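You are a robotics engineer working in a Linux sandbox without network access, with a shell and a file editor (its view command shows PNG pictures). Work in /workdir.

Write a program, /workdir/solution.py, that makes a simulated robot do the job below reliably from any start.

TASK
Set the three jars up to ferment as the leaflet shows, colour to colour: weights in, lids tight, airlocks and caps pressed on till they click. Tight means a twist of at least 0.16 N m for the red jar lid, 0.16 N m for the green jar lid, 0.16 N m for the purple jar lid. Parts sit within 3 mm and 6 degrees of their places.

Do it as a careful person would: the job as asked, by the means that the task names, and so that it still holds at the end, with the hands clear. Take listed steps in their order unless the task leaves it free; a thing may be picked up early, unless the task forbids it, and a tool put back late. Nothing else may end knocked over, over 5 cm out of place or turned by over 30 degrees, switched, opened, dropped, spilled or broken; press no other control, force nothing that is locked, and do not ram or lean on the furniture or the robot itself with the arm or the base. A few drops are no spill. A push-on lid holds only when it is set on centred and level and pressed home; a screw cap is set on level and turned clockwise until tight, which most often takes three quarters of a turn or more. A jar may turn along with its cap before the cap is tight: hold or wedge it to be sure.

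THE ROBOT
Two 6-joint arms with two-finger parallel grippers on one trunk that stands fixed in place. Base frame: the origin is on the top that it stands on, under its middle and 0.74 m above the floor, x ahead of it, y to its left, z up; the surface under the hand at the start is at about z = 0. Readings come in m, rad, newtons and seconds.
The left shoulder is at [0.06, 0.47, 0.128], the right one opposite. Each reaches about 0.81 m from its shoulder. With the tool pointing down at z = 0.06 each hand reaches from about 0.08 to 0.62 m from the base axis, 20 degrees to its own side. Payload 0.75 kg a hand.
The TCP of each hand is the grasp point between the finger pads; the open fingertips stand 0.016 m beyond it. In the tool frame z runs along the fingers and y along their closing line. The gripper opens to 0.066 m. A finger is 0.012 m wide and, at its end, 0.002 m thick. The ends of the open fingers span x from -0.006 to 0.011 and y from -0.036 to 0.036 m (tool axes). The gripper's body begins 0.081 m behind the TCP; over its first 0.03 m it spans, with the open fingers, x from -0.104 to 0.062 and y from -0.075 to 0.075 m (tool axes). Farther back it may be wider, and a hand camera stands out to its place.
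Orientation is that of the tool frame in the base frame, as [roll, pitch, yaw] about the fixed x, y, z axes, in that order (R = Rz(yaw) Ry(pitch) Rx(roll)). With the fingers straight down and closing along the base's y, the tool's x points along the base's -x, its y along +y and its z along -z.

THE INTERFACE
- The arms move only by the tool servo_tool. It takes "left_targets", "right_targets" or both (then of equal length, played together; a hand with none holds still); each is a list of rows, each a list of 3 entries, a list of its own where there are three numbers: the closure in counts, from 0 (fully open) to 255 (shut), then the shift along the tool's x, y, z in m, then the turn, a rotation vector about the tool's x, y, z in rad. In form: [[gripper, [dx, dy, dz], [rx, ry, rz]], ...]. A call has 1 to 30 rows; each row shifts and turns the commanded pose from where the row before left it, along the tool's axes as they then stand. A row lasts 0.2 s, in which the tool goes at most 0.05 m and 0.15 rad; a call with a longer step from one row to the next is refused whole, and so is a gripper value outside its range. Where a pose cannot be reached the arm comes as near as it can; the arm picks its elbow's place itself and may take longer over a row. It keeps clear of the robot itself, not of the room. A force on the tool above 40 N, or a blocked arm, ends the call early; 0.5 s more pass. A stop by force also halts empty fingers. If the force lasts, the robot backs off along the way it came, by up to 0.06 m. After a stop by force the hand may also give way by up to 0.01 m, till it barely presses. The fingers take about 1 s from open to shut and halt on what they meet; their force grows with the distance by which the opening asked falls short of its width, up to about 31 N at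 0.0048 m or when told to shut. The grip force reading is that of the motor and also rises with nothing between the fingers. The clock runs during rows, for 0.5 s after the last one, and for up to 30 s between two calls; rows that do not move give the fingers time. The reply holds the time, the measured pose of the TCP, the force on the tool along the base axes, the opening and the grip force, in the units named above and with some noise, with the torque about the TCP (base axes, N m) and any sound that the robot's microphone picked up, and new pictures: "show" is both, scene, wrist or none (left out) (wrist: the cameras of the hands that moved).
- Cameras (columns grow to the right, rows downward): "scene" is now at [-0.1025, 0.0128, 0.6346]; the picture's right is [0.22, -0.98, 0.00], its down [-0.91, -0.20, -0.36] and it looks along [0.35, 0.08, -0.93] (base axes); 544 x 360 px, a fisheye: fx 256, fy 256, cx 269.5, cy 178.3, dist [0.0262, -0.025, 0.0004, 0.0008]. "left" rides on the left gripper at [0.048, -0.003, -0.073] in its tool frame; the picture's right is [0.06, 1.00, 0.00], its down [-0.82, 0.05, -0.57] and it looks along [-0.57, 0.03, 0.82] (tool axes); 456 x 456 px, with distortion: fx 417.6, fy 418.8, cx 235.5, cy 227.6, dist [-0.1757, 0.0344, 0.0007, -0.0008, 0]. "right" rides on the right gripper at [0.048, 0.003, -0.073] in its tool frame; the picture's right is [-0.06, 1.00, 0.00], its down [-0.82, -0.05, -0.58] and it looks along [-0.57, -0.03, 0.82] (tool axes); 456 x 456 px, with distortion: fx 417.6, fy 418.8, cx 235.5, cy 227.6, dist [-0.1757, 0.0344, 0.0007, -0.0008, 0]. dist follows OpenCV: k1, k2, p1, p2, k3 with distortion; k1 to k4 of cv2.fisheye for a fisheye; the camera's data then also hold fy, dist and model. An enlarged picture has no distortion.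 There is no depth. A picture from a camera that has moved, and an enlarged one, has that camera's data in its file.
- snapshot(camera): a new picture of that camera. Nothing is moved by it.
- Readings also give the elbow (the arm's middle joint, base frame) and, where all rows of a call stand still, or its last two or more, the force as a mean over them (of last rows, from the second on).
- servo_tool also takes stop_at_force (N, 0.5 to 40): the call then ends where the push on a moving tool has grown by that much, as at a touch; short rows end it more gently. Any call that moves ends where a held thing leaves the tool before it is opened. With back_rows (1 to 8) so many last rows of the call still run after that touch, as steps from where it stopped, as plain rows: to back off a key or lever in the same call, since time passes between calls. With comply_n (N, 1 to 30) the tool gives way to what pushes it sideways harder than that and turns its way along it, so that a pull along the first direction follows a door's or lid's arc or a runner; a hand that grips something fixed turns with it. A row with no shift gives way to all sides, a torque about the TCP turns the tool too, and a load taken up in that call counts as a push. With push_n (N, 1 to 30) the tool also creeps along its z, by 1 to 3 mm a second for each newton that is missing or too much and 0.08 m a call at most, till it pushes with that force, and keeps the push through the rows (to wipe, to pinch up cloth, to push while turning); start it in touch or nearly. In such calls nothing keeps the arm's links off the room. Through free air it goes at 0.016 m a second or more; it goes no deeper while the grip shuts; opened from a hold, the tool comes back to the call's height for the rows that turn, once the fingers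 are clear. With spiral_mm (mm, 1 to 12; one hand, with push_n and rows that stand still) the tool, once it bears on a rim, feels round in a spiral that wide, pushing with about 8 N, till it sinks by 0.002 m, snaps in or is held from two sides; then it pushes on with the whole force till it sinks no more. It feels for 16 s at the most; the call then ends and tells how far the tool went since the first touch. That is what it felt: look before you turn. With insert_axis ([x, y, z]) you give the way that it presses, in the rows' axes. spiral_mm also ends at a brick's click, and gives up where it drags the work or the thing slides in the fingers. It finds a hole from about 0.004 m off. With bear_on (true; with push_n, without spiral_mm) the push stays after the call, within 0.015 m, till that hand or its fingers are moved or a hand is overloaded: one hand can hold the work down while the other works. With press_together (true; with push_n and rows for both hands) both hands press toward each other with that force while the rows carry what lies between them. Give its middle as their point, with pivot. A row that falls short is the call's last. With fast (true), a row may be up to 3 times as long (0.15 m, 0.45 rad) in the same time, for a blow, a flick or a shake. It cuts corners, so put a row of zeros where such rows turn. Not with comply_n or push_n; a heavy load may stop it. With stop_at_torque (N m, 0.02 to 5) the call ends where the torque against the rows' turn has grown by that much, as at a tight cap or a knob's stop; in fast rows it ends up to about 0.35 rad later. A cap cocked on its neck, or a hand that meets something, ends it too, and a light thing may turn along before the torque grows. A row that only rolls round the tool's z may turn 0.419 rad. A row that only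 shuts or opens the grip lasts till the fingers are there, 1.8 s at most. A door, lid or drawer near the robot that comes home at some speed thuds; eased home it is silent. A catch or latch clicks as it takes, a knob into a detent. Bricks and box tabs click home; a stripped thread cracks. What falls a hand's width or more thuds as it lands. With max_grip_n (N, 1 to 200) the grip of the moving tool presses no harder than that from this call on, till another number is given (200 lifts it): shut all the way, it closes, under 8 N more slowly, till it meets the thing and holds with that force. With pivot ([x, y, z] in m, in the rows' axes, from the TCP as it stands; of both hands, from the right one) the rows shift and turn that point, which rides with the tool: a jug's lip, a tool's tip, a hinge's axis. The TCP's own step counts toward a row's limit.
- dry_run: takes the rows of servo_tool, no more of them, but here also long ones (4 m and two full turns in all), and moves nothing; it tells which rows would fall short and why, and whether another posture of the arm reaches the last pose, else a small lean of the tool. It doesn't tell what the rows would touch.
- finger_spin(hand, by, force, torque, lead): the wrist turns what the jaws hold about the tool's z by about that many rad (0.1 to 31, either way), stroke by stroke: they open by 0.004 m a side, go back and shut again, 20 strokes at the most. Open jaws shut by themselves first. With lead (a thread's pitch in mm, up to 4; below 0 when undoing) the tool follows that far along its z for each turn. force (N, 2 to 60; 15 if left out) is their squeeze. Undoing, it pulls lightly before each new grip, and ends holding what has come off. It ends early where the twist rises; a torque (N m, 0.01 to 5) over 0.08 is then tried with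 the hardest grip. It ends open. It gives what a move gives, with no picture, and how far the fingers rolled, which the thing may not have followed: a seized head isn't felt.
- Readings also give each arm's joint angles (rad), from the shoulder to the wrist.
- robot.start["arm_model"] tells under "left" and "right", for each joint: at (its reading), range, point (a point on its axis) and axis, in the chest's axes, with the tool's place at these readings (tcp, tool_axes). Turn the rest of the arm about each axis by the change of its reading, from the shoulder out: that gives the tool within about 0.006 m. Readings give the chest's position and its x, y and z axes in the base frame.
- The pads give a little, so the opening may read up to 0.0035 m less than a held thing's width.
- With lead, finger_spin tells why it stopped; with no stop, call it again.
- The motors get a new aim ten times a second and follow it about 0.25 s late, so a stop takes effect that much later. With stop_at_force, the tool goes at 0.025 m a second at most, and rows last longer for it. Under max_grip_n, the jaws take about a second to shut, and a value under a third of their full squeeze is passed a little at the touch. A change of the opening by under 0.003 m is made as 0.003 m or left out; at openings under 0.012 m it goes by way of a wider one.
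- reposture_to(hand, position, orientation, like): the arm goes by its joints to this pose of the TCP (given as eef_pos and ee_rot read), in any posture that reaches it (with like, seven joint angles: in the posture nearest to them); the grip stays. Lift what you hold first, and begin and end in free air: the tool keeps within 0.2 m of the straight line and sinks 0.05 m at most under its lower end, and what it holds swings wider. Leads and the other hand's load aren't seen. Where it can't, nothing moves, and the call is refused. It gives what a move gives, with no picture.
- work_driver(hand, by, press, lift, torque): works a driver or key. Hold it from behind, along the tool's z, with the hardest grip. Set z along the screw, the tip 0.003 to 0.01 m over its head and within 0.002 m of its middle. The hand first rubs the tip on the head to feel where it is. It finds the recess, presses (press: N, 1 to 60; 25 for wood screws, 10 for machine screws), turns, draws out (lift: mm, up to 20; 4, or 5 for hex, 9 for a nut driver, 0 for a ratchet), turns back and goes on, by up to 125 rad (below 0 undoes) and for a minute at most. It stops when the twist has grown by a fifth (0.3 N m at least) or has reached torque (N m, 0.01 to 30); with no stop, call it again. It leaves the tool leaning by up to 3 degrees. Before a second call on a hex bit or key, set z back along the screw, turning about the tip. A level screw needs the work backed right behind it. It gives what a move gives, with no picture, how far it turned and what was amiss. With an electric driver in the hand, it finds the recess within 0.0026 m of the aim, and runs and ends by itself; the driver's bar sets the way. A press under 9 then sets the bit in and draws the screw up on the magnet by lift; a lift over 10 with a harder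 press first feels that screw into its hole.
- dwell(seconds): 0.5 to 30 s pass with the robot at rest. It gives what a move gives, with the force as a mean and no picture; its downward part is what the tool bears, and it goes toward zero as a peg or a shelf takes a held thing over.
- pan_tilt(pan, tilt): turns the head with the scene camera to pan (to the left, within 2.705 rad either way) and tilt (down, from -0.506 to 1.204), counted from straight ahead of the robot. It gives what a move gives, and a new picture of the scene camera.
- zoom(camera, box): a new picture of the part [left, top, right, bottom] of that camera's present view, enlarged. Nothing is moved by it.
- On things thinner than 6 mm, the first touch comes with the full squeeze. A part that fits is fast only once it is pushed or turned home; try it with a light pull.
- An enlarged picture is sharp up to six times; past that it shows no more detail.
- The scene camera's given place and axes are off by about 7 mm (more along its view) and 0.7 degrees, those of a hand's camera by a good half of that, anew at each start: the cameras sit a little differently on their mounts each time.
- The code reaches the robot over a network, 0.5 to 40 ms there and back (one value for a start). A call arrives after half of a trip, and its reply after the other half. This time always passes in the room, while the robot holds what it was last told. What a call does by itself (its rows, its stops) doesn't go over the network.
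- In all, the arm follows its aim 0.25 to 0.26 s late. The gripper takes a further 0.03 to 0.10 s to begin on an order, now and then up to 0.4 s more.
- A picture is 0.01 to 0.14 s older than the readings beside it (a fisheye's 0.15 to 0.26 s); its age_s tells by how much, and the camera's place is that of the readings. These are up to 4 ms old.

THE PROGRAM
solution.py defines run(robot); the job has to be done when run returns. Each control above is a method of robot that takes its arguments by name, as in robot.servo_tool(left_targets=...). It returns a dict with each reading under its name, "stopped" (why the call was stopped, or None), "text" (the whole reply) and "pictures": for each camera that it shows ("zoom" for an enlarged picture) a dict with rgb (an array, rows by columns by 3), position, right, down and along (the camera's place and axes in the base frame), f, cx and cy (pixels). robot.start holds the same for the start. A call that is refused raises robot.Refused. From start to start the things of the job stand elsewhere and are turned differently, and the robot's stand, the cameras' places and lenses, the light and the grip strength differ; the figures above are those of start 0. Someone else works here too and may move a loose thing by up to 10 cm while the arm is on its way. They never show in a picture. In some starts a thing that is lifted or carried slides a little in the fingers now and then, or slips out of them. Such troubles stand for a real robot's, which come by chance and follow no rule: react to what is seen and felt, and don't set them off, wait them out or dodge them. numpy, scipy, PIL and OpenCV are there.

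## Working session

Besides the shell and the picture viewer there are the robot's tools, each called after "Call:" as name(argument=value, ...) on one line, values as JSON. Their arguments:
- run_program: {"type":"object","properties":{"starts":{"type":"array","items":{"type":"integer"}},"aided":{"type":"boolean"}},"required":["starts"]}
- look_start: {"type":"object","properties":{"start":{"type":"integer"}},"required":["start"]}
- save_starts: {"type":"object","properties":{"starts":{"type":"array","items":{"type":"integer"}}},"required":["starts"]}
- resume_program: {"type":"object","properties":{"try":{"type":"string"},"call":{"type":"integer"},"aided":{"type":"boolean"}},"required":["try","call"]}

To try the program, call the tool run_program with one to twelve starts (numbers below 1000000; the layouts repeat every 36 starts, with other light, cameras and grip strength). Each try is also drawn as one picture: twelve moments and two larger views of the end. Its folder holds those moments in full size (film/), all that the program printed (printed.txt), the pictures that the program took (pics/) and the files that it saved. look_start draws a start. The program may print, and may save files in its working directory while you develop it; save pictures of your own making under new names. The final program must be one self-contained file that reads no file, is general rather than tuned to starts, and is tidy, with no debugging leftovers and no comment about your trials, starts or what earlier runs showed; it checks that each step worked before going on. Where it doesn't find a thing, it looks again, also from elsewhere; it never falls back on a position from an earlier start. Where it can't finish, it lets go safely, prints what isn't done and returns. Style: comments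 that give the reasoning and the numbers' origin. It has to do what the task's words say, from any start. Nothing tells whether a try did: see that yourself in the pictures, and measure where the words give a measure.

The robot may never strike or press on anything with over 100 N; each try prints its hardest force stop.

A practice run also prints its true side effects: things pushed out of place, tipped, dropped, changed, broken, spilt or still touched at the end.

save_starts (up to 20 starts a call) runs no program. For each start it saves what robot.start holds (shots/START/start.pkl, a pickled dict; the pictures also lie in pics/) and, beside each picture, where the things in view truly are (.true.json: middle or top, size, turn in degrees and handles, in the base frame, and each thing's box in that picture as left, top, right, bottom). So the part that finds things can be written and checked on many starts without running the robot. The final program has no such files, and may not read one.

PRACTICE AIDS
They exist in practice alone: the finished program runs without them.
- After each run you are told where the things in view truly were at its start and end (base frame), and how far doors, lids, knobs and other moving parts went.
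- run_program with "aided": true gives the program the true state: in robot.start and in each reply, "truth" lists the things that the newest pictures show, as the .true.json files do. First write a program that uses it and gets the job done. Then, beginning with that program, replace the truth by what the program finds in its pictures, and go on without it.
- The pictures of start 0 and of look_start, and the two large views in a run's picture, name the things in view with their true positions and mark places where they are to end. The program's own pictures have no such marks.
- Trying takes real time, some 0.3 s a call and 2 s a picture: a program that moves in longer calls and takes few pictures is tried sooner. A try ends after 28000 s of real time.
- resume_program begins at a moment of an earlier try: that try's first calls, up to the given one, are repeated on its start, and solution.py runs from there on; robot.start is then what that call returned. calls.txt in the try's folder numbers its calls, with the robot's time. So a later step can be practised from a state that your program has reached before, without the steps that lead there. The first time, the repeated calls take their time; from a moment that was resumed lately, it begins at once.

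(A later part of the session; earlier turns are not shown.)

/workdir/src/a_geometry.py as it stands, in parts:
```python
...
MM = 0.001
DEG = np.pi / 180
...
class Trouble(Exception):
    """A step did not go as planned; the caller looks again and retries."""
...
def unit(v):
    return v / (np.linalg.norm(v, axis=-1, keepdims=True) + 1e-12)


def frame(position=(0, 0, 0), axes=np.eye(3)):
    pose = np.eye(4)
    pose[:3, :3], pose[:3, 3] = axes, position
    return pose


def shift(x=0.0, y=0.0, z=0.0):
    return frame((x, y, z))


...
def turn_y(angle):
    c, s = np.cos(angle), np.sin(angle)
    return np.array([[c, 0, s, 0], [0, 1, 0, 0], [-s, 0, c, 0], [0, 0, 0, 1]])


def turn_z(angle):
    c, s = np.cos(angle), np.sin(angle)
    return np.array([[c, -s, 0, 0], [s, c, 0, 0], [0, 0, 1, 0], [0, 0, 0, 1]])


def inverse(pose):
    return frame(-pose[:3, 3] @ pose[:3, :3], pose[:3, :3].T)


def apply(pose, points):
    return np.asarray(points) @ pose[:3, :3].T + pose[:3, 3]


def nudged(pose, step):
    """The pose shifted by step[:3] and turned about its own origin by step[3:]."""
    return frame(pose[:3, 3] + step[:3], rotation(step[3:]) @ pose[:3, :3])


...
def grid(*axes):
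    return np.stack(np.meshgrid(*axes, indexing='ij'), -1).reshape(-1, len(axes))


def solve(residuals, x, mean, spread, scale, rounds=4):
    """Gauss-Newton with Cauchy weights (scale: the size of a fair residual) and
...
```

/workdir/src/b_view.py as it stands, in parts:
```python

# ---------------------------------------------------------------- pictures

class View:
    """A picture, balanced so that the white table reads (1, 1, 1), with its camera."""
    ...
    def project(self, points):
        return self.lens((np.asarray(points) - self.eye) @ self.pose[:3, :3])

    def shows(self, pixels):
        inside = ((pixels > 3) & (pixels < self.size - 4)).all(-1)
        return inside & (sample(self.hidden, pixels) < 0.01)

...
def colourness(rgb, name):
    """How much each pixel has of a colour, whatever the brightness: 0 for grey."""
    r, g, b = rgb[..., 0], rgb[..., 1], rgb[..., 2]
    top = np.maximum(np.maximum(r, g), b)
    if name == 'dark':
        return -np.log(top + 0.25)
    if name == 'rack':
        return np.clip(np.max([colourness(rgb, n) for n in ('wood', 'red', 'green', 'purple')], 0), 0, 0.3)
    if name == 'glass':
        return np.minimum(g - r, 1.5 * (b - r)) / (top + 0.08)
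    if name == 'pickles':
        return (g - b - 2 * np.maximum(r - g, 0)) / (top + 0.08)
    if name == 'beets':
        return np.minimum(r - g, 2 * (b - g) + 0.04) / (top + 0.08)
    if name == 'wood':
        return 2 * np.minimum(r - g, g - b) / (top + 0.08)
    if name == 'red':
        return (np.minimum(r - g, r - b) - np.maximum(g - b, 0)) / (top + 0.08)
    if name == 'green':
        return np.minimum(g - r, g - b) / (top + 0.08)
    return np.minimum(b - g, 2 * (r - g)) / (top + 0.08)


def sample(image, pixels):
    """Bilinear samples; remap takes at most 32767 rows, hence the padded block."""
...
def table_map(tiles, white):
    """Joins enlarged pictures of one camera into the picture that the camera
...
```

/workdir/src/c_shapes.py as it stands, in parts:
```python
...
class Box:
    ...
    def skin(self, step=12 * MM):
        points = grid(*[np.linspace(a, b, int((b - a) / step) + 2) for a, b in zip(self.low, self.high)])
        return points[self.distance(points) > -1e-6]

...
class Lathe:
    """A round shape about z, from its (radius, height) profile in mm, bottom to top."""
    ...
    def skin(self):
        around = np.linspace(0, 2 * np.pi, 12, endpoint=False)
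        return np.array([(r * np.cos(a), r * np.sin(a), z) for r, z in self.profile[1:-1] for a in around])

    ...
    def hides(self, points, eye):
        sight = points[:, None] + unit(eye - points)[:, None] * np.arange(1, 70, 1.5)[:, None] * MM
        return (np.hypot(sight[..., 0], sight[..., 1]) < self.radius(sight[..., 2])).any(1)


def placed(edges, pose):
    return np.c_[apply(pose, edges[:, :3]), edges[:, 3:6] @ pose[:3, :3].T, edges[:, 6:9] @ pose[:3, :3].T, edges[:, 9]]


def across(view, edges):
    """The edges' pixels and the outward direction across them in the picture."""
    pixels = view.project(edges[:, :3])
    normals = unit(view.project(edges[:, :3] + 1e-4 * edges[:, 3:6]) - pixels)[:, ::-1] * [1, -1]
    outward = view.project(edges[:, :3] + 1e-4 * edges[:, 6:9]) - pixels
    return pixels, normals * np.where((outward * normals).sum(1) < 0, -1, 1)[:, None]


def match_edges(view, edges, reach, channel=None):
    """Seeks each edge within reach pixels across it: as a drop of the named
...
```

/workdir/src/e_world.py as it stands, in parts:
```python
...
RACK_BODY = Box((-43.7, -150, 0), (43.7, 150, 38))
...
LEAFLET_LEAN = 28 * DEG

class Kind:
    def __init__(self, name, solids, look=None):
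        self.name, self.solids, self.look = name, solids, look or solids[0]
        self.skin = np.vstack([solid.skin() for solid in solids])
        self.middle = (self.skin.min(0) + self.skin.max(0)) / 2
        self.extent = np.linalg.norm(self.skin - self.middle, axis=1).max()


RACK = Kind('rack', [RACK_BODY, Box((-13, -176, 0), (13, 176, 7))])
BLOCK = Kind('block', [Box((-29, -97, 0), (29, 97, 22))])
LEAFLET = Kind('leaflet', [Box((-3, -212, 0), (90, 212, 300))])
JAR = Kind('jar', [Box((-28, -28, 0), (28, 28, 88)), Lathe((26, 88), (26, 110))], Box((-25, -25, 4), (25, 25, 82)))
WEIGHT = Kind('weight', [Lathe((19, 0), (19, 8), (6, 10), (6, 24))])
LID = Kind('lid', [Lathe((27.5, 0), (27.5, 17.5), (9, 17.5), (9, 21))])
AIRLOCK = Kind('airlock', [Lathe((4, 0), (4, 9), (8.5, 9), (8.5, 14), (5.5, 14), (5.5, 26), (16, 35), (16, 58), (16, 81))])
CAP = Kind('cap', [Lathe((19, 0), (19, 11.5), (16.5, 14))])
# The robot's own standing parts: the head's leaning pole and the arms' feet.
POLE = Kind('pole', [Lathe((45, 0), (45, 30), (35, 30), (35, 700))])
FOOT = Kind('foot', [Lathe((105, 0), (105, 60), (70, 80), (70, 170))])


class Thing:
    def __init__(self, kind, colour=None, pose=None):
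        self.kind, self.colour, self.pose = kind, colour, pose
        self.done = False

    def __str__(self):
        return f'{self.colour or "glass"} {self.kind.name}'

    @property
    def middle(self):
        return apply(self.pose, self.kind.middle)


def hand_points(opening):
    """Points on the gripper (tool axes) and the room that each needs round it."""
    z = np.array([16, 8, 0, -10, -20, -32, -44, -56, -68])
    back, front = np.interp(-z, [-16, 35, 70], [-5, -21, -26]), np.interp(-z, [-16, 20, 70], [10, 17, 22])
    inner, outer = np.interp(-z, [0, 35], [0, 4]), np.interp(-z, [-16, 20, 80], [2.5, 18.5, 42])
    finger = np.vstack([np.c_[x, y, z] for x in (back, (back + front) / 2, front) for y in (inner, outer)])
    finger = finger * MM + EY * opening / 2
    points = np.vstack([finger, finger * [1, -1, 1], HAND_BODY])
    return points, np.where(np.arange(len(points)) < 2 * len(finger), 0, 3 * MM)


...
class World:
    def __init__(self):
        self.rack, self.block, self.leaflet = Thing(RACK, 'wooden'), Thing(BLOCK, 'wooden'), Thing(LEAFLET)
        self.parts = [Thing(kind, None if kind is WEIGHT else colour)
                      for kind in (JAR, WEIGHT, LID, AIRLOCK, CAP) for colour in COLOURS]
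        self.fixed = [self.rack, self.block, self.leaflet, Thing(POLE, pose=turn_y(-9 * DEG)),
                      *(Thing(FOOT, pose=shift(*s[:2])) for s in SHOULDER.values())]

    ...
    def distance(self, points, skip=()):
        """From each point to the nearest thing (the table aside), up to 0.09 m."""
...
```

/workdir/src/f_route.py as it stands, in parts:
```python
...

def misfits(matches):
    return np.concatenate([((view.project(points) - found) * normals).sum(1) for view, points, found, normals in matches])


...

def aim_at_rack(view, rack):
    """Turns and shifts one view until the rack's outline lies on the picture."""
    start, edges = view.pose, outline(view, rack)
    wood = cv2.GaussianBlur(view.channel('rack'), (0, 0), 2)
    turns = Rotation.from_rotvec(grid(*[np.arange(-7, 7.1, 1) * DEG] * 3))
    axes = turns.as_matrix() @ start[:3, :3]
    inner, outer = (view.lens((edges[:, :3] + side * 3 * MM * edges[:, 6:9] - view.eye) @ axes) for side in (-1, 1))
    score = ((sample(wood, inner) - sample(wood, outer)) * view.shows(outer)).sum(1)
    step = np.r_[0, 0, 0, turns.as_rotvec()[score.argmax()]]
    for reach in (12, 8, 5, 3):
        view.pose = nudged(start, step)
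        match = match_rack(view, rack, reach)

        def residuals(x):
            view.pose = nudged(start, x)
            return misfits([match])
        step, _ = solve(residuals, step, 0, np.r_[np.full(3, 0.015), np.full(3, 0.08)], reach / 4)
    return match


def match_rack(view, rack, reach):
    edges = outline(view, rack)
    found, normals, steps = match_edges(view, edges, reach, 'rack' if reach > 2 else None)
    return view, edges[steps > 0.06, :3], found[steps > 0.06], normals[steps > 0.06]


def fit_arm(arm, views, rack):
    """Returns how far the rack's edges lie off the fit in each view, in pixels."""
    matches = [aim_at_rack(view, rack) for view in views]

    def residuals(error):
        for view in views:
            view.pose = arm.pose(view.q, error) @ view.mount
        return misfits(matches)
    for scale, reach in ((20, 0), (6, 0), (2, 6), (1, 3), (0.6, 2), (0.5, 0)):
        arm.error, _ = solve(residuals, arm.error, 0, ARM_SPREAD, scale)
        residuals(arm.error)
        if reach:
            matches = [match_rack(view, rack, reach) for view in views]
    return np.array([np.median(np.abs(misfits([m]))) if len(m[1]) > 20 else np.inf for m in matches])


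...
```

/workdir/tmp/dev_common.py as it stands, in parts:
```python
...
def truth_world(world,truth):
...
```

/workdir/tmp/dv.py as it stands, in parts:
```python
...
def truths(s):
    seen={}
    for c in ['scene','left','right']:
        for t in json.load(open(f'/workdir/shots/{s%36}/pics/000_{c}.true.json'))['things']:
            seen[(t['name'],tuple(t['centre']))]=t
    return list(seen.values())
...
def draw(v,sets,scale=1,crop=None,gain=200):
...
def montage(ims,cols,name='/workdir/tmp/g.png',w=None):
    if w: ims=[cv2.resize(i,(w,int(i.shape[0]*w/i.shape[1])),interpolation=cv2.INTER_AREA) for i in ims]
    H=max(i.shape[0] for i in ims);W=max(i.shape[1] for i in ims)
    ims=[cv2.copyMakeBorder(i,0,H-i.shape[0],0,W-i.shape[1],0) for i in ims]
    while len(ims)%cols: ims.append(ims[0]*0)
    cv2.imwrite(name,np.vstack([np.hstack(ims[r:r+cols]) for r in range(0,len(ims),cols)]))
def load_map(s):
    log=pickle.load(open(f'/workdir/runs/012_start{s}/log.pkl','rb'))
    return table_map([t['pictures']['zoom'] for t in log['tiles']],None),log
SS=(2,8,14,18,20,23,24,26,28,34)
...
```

View /workdir/tmp/g.png

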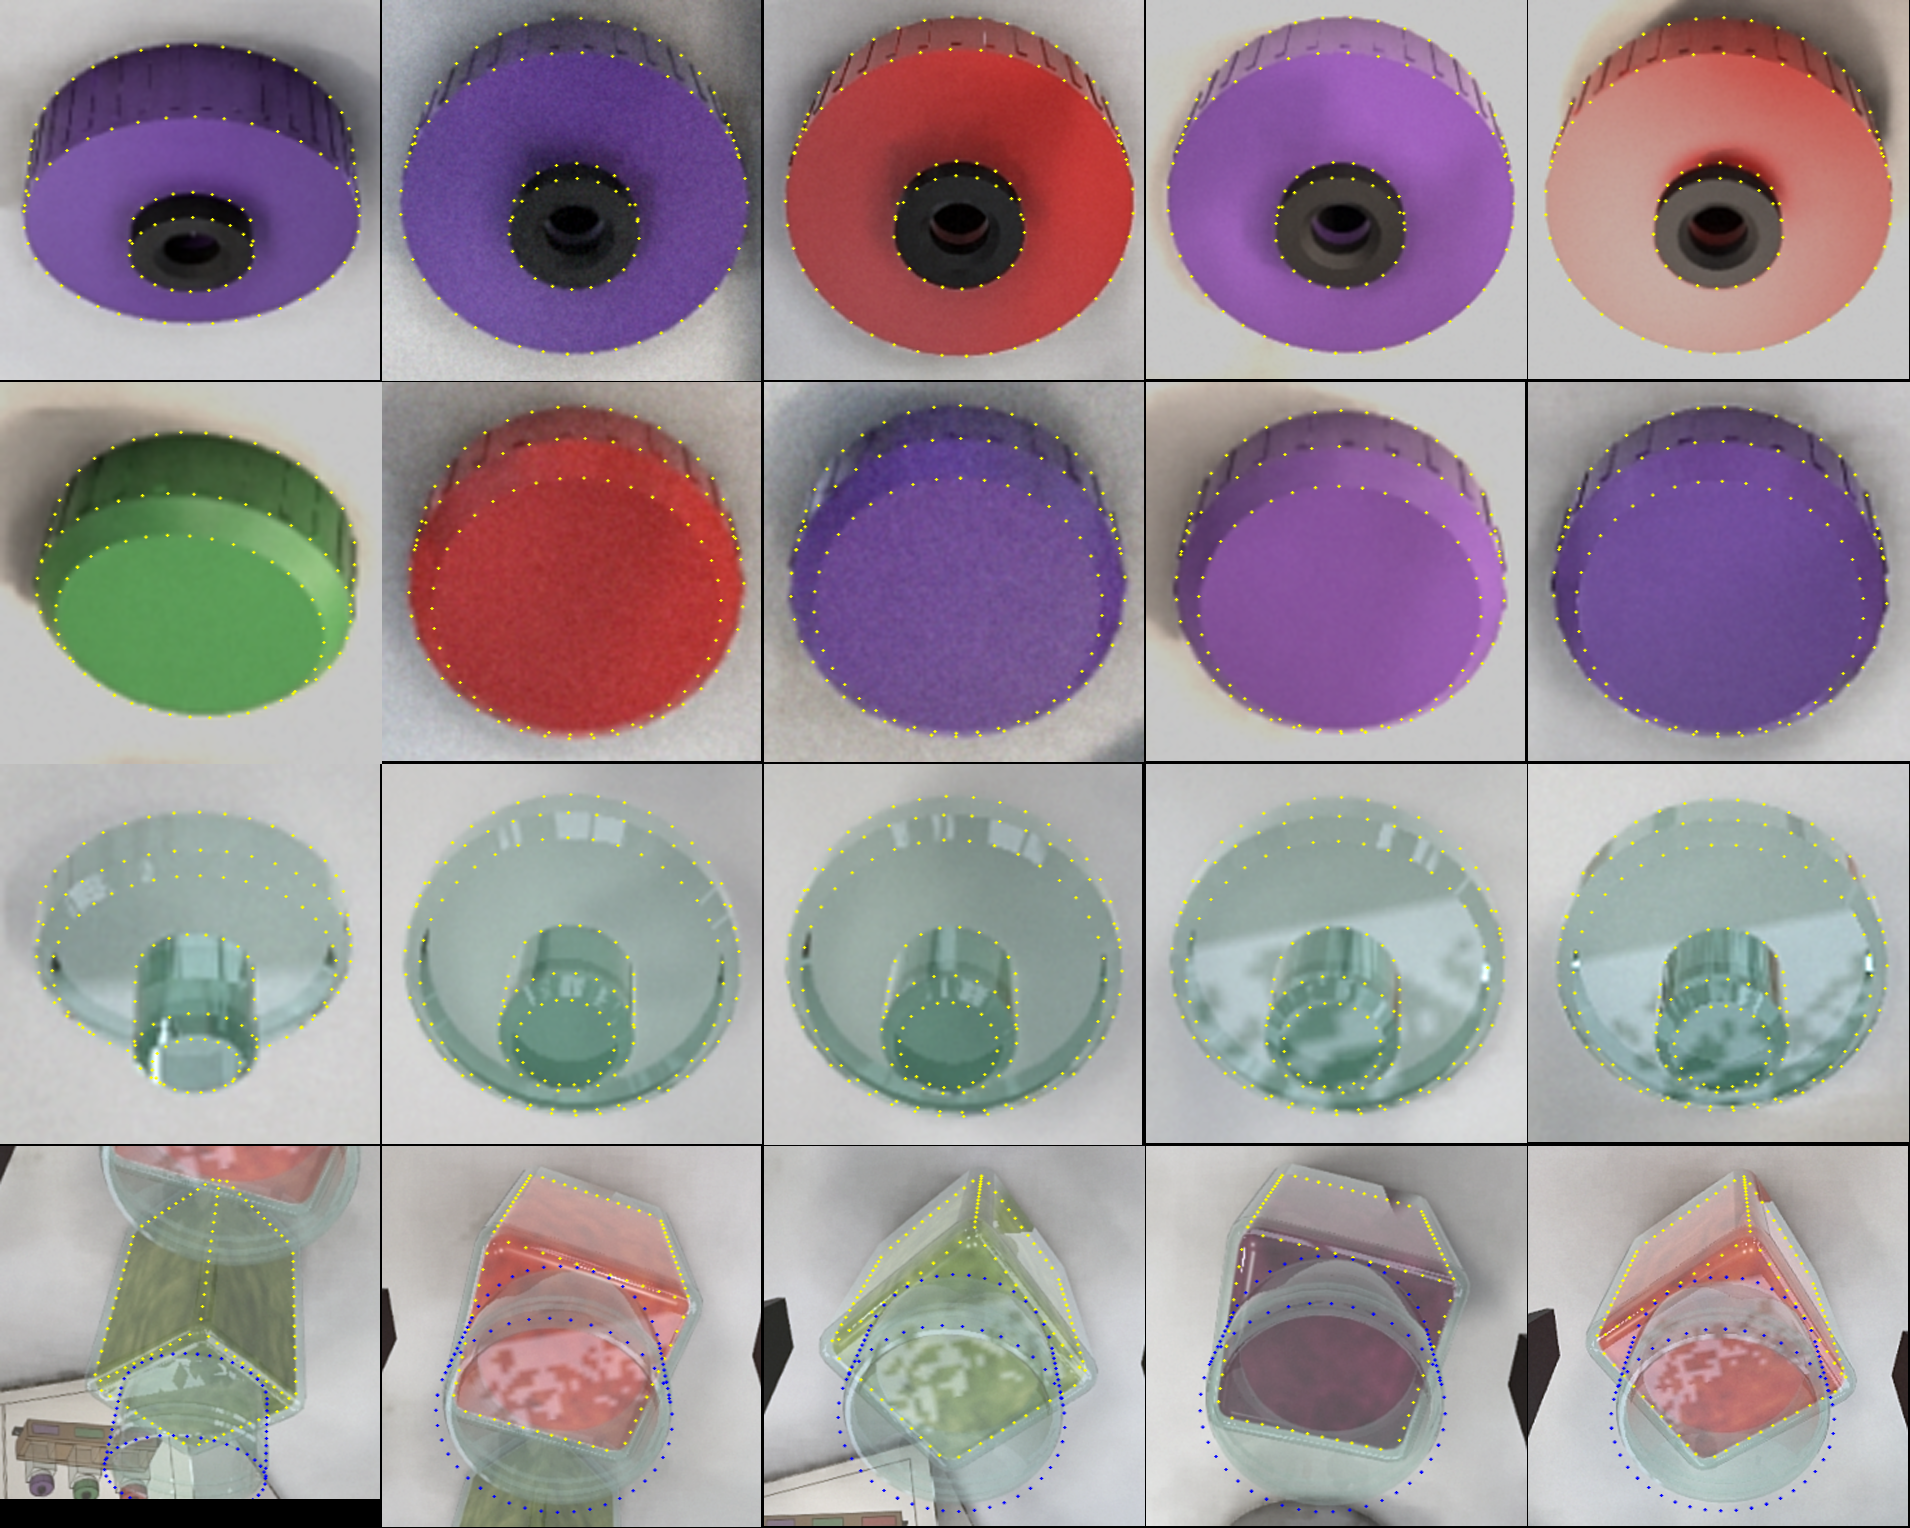

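```bash
cd /workdir; python - <<'E'
s=open('src/b_view.py').read()
s=s.replace("""        return np.minimum(g - r, 1.5 * (b - r)) / (top + 0.08)
""","""        return (g - r - 3 * np.maximum(g - b - 0.05, 0) - np.maximum(b - g - 0.01, 0)) / (top + 0.08)
""")
open('src/b_view.py','w').write(s)
s=open('src/e_world.py').read()
a=s.index('class Kind:'); b=s.index('def hand_points')
s=s[:a]+'''class Kind:
    """solids: what must not be bumped into. looks: the pieces that show in its
    colour. spot: a point that is sure to show in that colour."""

    def __init__(self, name, solids, looks=None, spot=(0, 0, 0)):
        self.name, self.solids, self.looks, self.spot = name, solids, looks or solids[:1], np.array(spot) * MM
        self.skin = np.vstack([solid.skin() for solid in solids])
        self.middle = (self.skin.min(0) + self.skin.max(0)) / 2
        self.extent = np.linalg.norm(self.skin - self.middle, axis=1).max()

    def edges(self, eye):
        rows = self.looks[0].edges(eye)
        for inner in self.looks[1:]:
            more = inner.edges(eye)
            rows = np.vstack([rows, more[~self.looks[0].hides(more[:, :3], eye)]])
        return rows


RACK = Kind('rack', [RACK_BODY, Box((-13, -176, 0), (13, 176, 7))], spot=(-37, 0, 38))
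BLOCK = Kind('block', [Box((-29, -97, 0), (29, 97, 22))], spot=(0, 35, 22))
LEAFLET = Kind('leaflet', [Box((-3, -212, 0), (90, 212, 300))])
# Of a jar, only the vegetables show well.
JAR = Kind('jar', [Box((-28, -28, 0), (28, 28, 85)), Lathe((24, 85), (24, 110))],
           [Box((-24, -24, 3), (24, 24, 81))], (0, 0, 35))
WEIGHT = Kind('weight', [Lathe((18, 0), (19, 1), (19, 7), (17, 9), (7, 9), (7, 21), (5, 23))], spot=(0, 0, 14))
LID = Kind('lid', [Lathe((27.7, 0), (27.5, 15.2), (10, 15.2), (10, 20.2))], spot=(-20, 0, 15))
# An airlock shows its stem, collar, neck and cone, and a bell inside its clear body.
AIRLOCK_STEM = ((2, 0), (4, 2.5), (4, 9), (8.6, 9), (8.6, 14), (6.1, 14), (6.1, 26.5), (13.7, 33))
AIRLOCK = Kind('airlock', [Lathe(*AIRLOCK_STEM, (15.8, 35.3), (15.8, 58), (15.8, 81))],
               [Lathe(*AIRLOCK_STEM), Lathe((9, 39), (9, 65), (6.5, 68))], (0, 0, 22))
CAP = Kind('cap', [Lathe((18.9, 0), (18.9, 10.5), (15.9, 14))], spot=(0, 0, 14))
# The robot's own standing parts: the head's leaning pole and the arms' feet.
POLE = Kind('pole', [Lathe((45, 0), (45, 30), (35, 30), (35, 700))])
FOOT = Kind('foot', [Lathe((105, 0), (105, 60), (70, 80), (70, 170))])


class Thing:
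    def __init__(self, kind, colour=None, pose=None):
        self.kind, self.colour, self.pose = kind, colour, pose
        self.done = False
        self.channel = {'green': 'pickles', 'purple': 'beets'}.get(colour, colour) if kind is JAR else colour

    def __str__(self):
        return f'{self.colour} {self.kind.name}'

    @property
    def middle(self):
        return apply(self.pose, self.kind.middle)


'''+s[b:]
s=s.replace("Thing(RACK, 'wooden'), Thing(BLOCK, 'wooden')","Thing(RACK, 'rack'), Thing(BLOCK, 'wood')").replace("None if kind is WEIGHT","'glass' if kind is WEIGHT")
open('src/e_world.py','w').write(s)
s=open('src/f_route.py').read()
a=s.index('def misfits'); b=s.index('def aim_at_rack')
s=s[:a]+s[b:]
s=s.replace("start, edges = view.pose, outline(view, rack)","start, edges = view.pose, outline(view, RACK, rack.pose)").replace("edges = outline(view, rack)","edges = outline(view, RACK, rack.pose)")
open('src/g_route.py','w').write(s)
E
rm src/f_route.py
cat > src/f_find.py <<'E'


# ---------------------------------------------------------- finding things

# The step in each channel at which an outline counts as fully there.
CONTRAST = {'red': 0.15, 'green': 0.15, 'purple': 0.15, 'pickles': 0.09, 'beets': 0.06, 'glass': 0.05,
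            'wood': 0.12, 'rack': 0.2}
TABLE_LOW, TABLE_HIGH = np.array([-0.03, -0.64]), np.array([0.68, 0.64])


def outline(view, kind, pose):
    edges = kind.edges(apply(inverse(pose), view.eye))
    return placed(edges[edges[:, 9] > 0], pose)


def misfits(matches):
    return np.concatenate([((view.project(points) - found) * normals).sum(1) for view, points, found, normals in matches])


def contrast(view, thing, pose, shifts, hidden):
    """For each shift of the pose: how much of the outline has the thing's
    colour just inside it and not just outside, from 0 to 1."""
    edges = outline(view, thing.kind, pose)
    edges = edges[::len(edges) // 100 + 1]
    pixels, normals = across(view, edges)
    gap = normals * 2.2 * MM * view.focal[0] / ((pose[:3, 3] - view.eye) @ view.pose[:3, 2])
    pixels = view.project(edges[:, :3] + shifts[:, None])
    channel, full = view.channel(thing.channel), CONTRAST[thing.channel]
    inner, outer = sample(channel, pixels - gap), sample(channel, pixels + gap)
    step = np.clip((np.minimum(inner, 2.5 * full) - np.maximum(outer, -0.3 * full)) / full, -0.3, 1)
    return np.where(view.shows(pixels) & (sample(hidden, pixels - gap) < 0.5), step, 0.2).mean(1)


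def lying(heading, pitch=0.0, height=16 * MM):
    """An airlock on its side, the axis at its middle so high, its open end raised by pitch."""
    return shift(z=height) @ turn_z(heading) @ turn_y(np.pi / 2 - pitch) @ shift(z=-AIRLOCK.middle[2])


def attitudes(kind):
    """The ways in which a thing may rest on the table."""
    if kind is AIRLOCK:
        return [lying(heading * DEG) for heading in range(0, 360, 10)]
    turns = {JAR: range(0, 90, 10), BLOCK: range(0, 180, 4), RACK: [0]}.get(kind, [0])
    return [turn_z(angle * DEG) for angle in turns]


def search(view, thing, world, hidden, near=None, radius=0.0):
    """The pose on the table that fits the picture best, and its contrast."""
    kind, poses = thing.kind, attitudes(thing.kind)
    low, high = (TABLE_LOW, TABLE_HIGH) if near is None else (near[:2] - radius, near[:2] + radius)
    pitch = 4 * MM if kind in (JAR, BLOCK, RACK) else 2.5 * MM
    spots = grid(np.arange(low[0], high[0], pitch), np.arange(low[1], high[1], pitch), [apply(poses[0], kind.spot)[2]])
    pixels = view.project(spots)
    coloured = sample(view.channel(thing.channel), pixels) > 0.5 * CONTRAST[thing.channel]
    spots = spots[coloured & view.shows(pixels) & (sample(hidden, pixels) < 0.5)]
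    if kind is not RACK:
        spots = spots[world.distance(spots, [world.block, *world.parts]) > 3 * MM]
    cells = np.unique(np.round(spots[:, :2] / 0.07) @ [1, 1000], return_inverse=True)[1]
    best, best_pose = 0.0, None
    for group in (spots[cells == cell] for cell in np.unique(cells)):
        for attitude in poses:
            pose = frame(group.mean(0) - apply(attitude, kind.spot)) @ attitude
            scores = contrast(view, thing, pose, group - group.mean(0), hidden)
            if scores.max() > best:
                best, best_pose = scores.max(), frame(group[scores.argmax()] - group.mean(0)) @ pose
    return best_pose, best


def refine(views, thing, pose, spread, world=None, start=5 * MM):
    """Fits the pose to the edges in the views, by steps about the thing's middle
    of about the given spread. Returns the pose and the share of the outline in
    view that then lies on an edge. Edges are first taken in the thing's colour,
    which ignores shadows, and last in all colours, which is sharper."""
    kind = thing.kind
    middle, back, step = pose @ shift(*kind.middle), shift(*-kind.middle), np.zeros(6)
    for reach in (start, start * 0.6, 2 * MM, 1.2 * MM, 0.8 * MM, 0.6 * MM):
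        pose, matches, count = nudged(middle, step) @ back, [], 0
        fine = reach < 1 * MM and kind is not JAR
        for view in views:
            edges = kind.edges(apply(inverse(pose), view.eye))
            edges = edges if fine else edges[edges[:, 9] > 0]
            points = apply(pose, edges[:, :3])
            seen = view.shows(view.project(points))
            if world is not None:
                sight = points[:, None] + unit(view.eye - points)[:, None] * np.arange(4, 130, 5)[:, None] * MM
                seen &= world.distance(sight, [thing]).min(1) > 0
            if not seen.any():
                continue
            edges = edges[seen]
            pixels = max(reach * view.focal[0] / ((middle[:3, 3] - view.eye) @ view.pose[:3, 2]), 1.5)
            found, normals, steps = match_edges(view, placed(edges, pose), round(2 * pixels) / 2, None if fine else thing.channel)
            good = steps > (0.035 if fine else 0.15 * CONTRAST[thing.channel])
            matches.append((view, edges[good, :3], found[good], normals[good], edges[good, 9] > 0))
            count += edges[:, 9].sum()
        if sum(len(m[1]) for m in matches) < 12:
            return pose, 0.0

        def residuals(x):
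            moved = nudged(middle, x) @ back
            return misfits([(m[0], apply(moved, m[1]), m[2], m[3]) for m in matches])
        step, _ = solve(residuals, step, 0, spread, max(pixels / 3, 0.6), 3)
    close = np.abs(residuals(step)) < (2.0 if kind is JAR else 1.0)
    return nudged(middle, step) @ back, (close & np.concatenate([m[4] for m in matches])).sum() / max(count, 25)


def resting(kind, height=1.5 * MM):
    """How far a thing on the table may be off a first guess, for refine()."""
    return np.array([5 * MM, 5 * MM, height, 0.15 * DEG, 0.15 * DEG, (6 if kind in (JAR, AIRLOCK, BLOCK, RACK) else 0.01) * DEG])


def blank(view, hidden, thing):
    """Marks the pixels that a known thing covers, so that nothing else is made of them."""
    for solid in thing.kind.solids:
        pixels = view.project(apply(thing.pose, solid.skin()))
        if np.abs(pixels).max() < 5000:
            hull = cv2.convexHull(np.round(pixels).astype(np.int32))
            cv2.fillConvexPoly(hidden, hull, 1)
            cv2.polylines(hidden, [hull], True, 1, 5)


def find_leaflet(view):
    """By its print: the digits 5 and 6 and two dark drawings of the rack, with
    blank paper round them (mm to the left of its middle, and up the sheet)."""
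    marks = np.array([(191, 127), (91, 127), (25, 57), (0, 53), (-25, 49), (-120, 67), (-150, 67), (-180, 67),
                      (0, 20), (-150, 30), (-150, 100), (-50, 125), (-100, 40), (150, 12), (60, 100), (30, 125)])
    points = apply(turn_y(LEAFLET_LEAN), np.c_[np.zeros(len(marks)), marks] * MM)
    dark = cv2.GaussianBlur(view.channel('dark'), (0, 0), 4)
    places, best, best_pose = grid(np.arange(0.36, 0.7, 0.004), np.arange(-0.35, 0.35, 0.004), [0]), 0, None
    for angle in np.arange(-30, 31, 2) * DEG:
        values = sample(dark, view.project(places[:, None] + apply(turn_z(angle), points)))
        scores = np.sort(values[:, :8])[:, 1:6].mean(1) - np.sort(values[:, 8:])[:, 2:7].mean(1)
        if scores.max() > best:
            best, best_pose = scores.max(), frame(places[scores.argmax()]) @ turn_z(angle) @ turn_y(LEAFLET_LEAN)
    return best_pose, best


class Head:
    """The scene camera, turned so that it sees the whole table."""

    def __init__(self, robot):
        self.robot, self.correction = robot, np.zeros(6)
        self.wide = View(robot.pan_tilt(pan=0, tilt=1.1)['pictures']['scene'])

    def zoom(self, centre, side):
        corner = np.clip(centre - side / 2, 0, self.wide.size - side)
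        return self.robot.zoom(camera='scene', box=[int(k) for k in (*corner, *(corner + side))])['pictures']['zoom']

    def map(self):
        corners = self.wide.project(grid([0, 0.3, 0.64], [-0.62, 0, 0.62], [0, 0.1]))
        low, high = corners.min(0), corners.max(0)
        side = ((high - low) / [4, 2]).max() + 6
        centres = grid(*[np.linspace(a + side / 2, b - side / 2, n) for a, b, n in zip(low, high, (4, 2))])
        view = table_map([self.zoom(centre, side) for centre in centres], None)
        view.pose = nudged(view.pose, self.correction)
        return view

    def close_up(self, point):
        view = View(self.zoom(self.wide.project(point), 70))
        view.pose = nudged(view.pose, self.correction)
        return view

    def find_rack(self, view, world):
        """The rack fixes the frame of all later work. It is level and on the
        table, which also corrects the height and lean of this camera."""
        rack, given = world.rack, view.pose
        rack.pose, score = search(view, rack, world, view.hidden, np.array([0.3, 0]), 0.25)
        if score < 0.5:
            raise Trouble('the rack was not found')
        start, x = rack.pose, np.zeros(6)

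        def residuals(x):
            self.correction = np.r_[0, 0, x[3:], 0]
            view.pose, rack.pose = nudged(given, self.correction), nudged(start, np.r_[x[:2], 0, 0, 0, x[2]])
            return misfits([(view, apply(rack.pose, local), found, normals)])
        for reach in (8, 5, 3, 2, 2):
            _, points, found, normals = match_rack(view, rack, reach)
            local = apply(inverse(rack.pose), points)
            x, _ = solve(residuals, x, 0, np.array([0.03, 0.03, 3 * DEG, 0.008, 0.7 * DEG, 0.7 * DEG]), max(reach / 4, 0.4))
            residuals(x)


def match_rack(view, rack, reach):
    edges = outline(view, RACK, rack.pose)
    found, normals, steps = match_edges(view, edges, reach, 'rack' if reach > 2 else None)
    return view, edges[steps > 0.06, :3], found[steps > 0.06], normals[steps > 0.06]


def in_block(view, thing, world, hidden):
    """An airlock may still stand in one of the block's three holes, on its collar."""
    shifts = grid([0], [-0.07, 0, 0.07], [0]) @ world.block.pose[:3, :3].T
    pose = world.block.pose @ shift(z=13 * MM)
    scores = contrast(view, thing, pose, shifts, hidden)
    return frame(shifts[scores.argmax()]) @ pose, scores.max()


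def survey(view, world, things):
    """Finds the things in a map of the table, the surest kinds first. One that
    does not show keeps the place where it was last seen."""
    hidden = view.hidden.copy()
    for thing in world.parts:
        if thing.pose is not None and thing not in things:
            blank(view, hidden, thing)
    found = {}
    for thing in sorted(things, key=lambda t: (BLOCK, JAR, LID, AIRLOCK, CAP, WEIGHT).index(t.kind)):
        pose, score = search(view, thing, world, hidden)
        if thing.kind is AIRLOCK and world.block.pose is not None:
            pose, score = max((pose, score), in_block(view, thing, world, hidden), key=lambda c: c[1])
        if score > 0.42:
            found[thing] = score
            thing.pose, _ = refine([view], thing, pose, resting(thing.kind, 0.1 * MM), start=3 * MM)
            if thing.kind is not BLOCK:
                blank(view, hidden, thing)
    return found
E
python - <<'E'
s=open('/workdir/src/g_route.py').read()
a=s.index('def match_rack'); b=s.index('def fit_arm')
open('/workdir/src/g_route.py','w').write(s[:a]+s[b:])
E
cat > tmp/an14.py <<'E'
exec(open('/workdir/tmp/dv.py').read()); exec(open('/workdir/tmp/dev_common.py').read())
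ims=[]
for s in ([int(a) for a in sys.argv[1:]] or SS):
    v,log=load_map(s); w=World(); t0=time.time()
    H=Head.__new__(Head); H.find_rack(v,w); w.leaflet.pose,ls=find_leaflet(v); t1=time.time()
    f=survey(v,w,[w.block]+w.parts); t2=time.time()
    T=World(); truth_world(T,truths(s)+log['scene']['truth']); off=w.rack.pose[:3,3]-np.round(w.rack.pose[:3,3]*20)/20
    out=[]
    for p,t in zip([w.block]+w.parts,[T.block]+T.parts):
        if p.pose is None: out.append(f'{p} MISSING'); continue
        c=[x for x in T.parts if x.kind is WEIGHT] if p.kind is WEIGHT else [t]
        e=min(np.linalg.norm((p.middle-off-x.pose[:3,3])[:2]) for x in c if x.pose is not None)
        out.append('%s%d/%d'%(p.kind.name[0],f[p]*100,e*1000))
    print(s,'%.0f+%.0fs'%(t1-t0,t2-t1),'leaf %.2f'%ls,(w.leaflet.pose[:2,3]-off[:2]-T.leaflet.pose[:2,3])*1000 if T.leaflet.pose is not None else '',' '.join(out))
    ims.append(draw(v,[(v.project(outline(v,p.kind,p.pose)[:,:3]),(0,255,255)) for p in w.fixed[:3]+w.parts if p.pose is not None],0.7,(150,150,1750,1100)))
montage(ims[-4:],2,w=950)
E
python tmp/an14.py 2 8 14 18 23 24 20 26 28 34
```

```text
2 1+9s leaf 0.57  b100/1 j84/3 j79/2 j58/2 w93/3 w85/0 w80/3 l75/1 l75/1 l75/1 a89/1 green airlock MISSING a71/1 c100/0 c100/0 c100/1
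8 1+10s leaf 0.55  b98/53 j87/46 j78/47 j84/45 w95/48 w93/48 w75/48 l75/49 l75/48 l75/47 a71/48 green airlock MISSING a60/56 c100/48 c100/53 c100/47
14 1+7s leaf 0.52 [ 3.9 -4.9] b99/2 j92/3 j78/1 j76/4 w91/1 w90/4 w55/1 l75/0 l75/1 l75/1 a91/1 a79/2 a49/4 c75/1 c100/0 c100/0Traceback (most recent call last):
  File "/workdir/tmp/an14.py", line 12, in <module>
    e=min(np.linalg.norm((p.middle-off-x.pose[:3,3])[:2]) for x in c if x.pose is not None)
ValueError: min() iterable argument is empty
```

```bash
cd /workdir && ls && ls src tmp runs | head -100 && wc -l src/*.py && cat build.sh
```

```text
build.sh
old
pics
runs
shots
solution.py
src
start0
tmp
runs:
003_start1
004_start6
005_start28
006_start28
007_start28
008_start6
009_start0
010_start0
010_start3
010_start5
010_start8
011_start5
012_start14
012_start18
012_start2
012_start20
012_start23
012_start24
012_start26
012_start28
012_start34
012_start8
013_start14
013_start18
013_start23
013_start24

src:
a_geometry.py
b_view.py
c_shapes.py
d_arm.py
e_world.py
f_find.py
g_route.py

tmp:
an1.py
an10.py
an11.py
an12.py
an13.py
an14.py
an2.py
an3.py
an4.py
an5.py
an6.py
an7.py
an8.py
an9.py
common.py
dev_common.py
dv.py
exp.py
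exp1.py
fake.py
g.png
g2.png
grid.py
grid0.png
handeye.pkl
stats.py
stats2.py
survey_run.py
views.pkl
  163 src/a_geometry.py
  111 src/b_view.py
  119 src/c_shapes.py
  188 src/d_arm.py
  114 src/e_world.py
  213 src/f_find.py
  167 src/g_route.py
 1075 total
#!/bin/bash
# usage: build.sh [dev files...]
cd /workdir; cat src/[a-z]_*.py "$@" > solution.py; python -c "import ast;ast.parse(open('/workdir/solution.py').read())"
```

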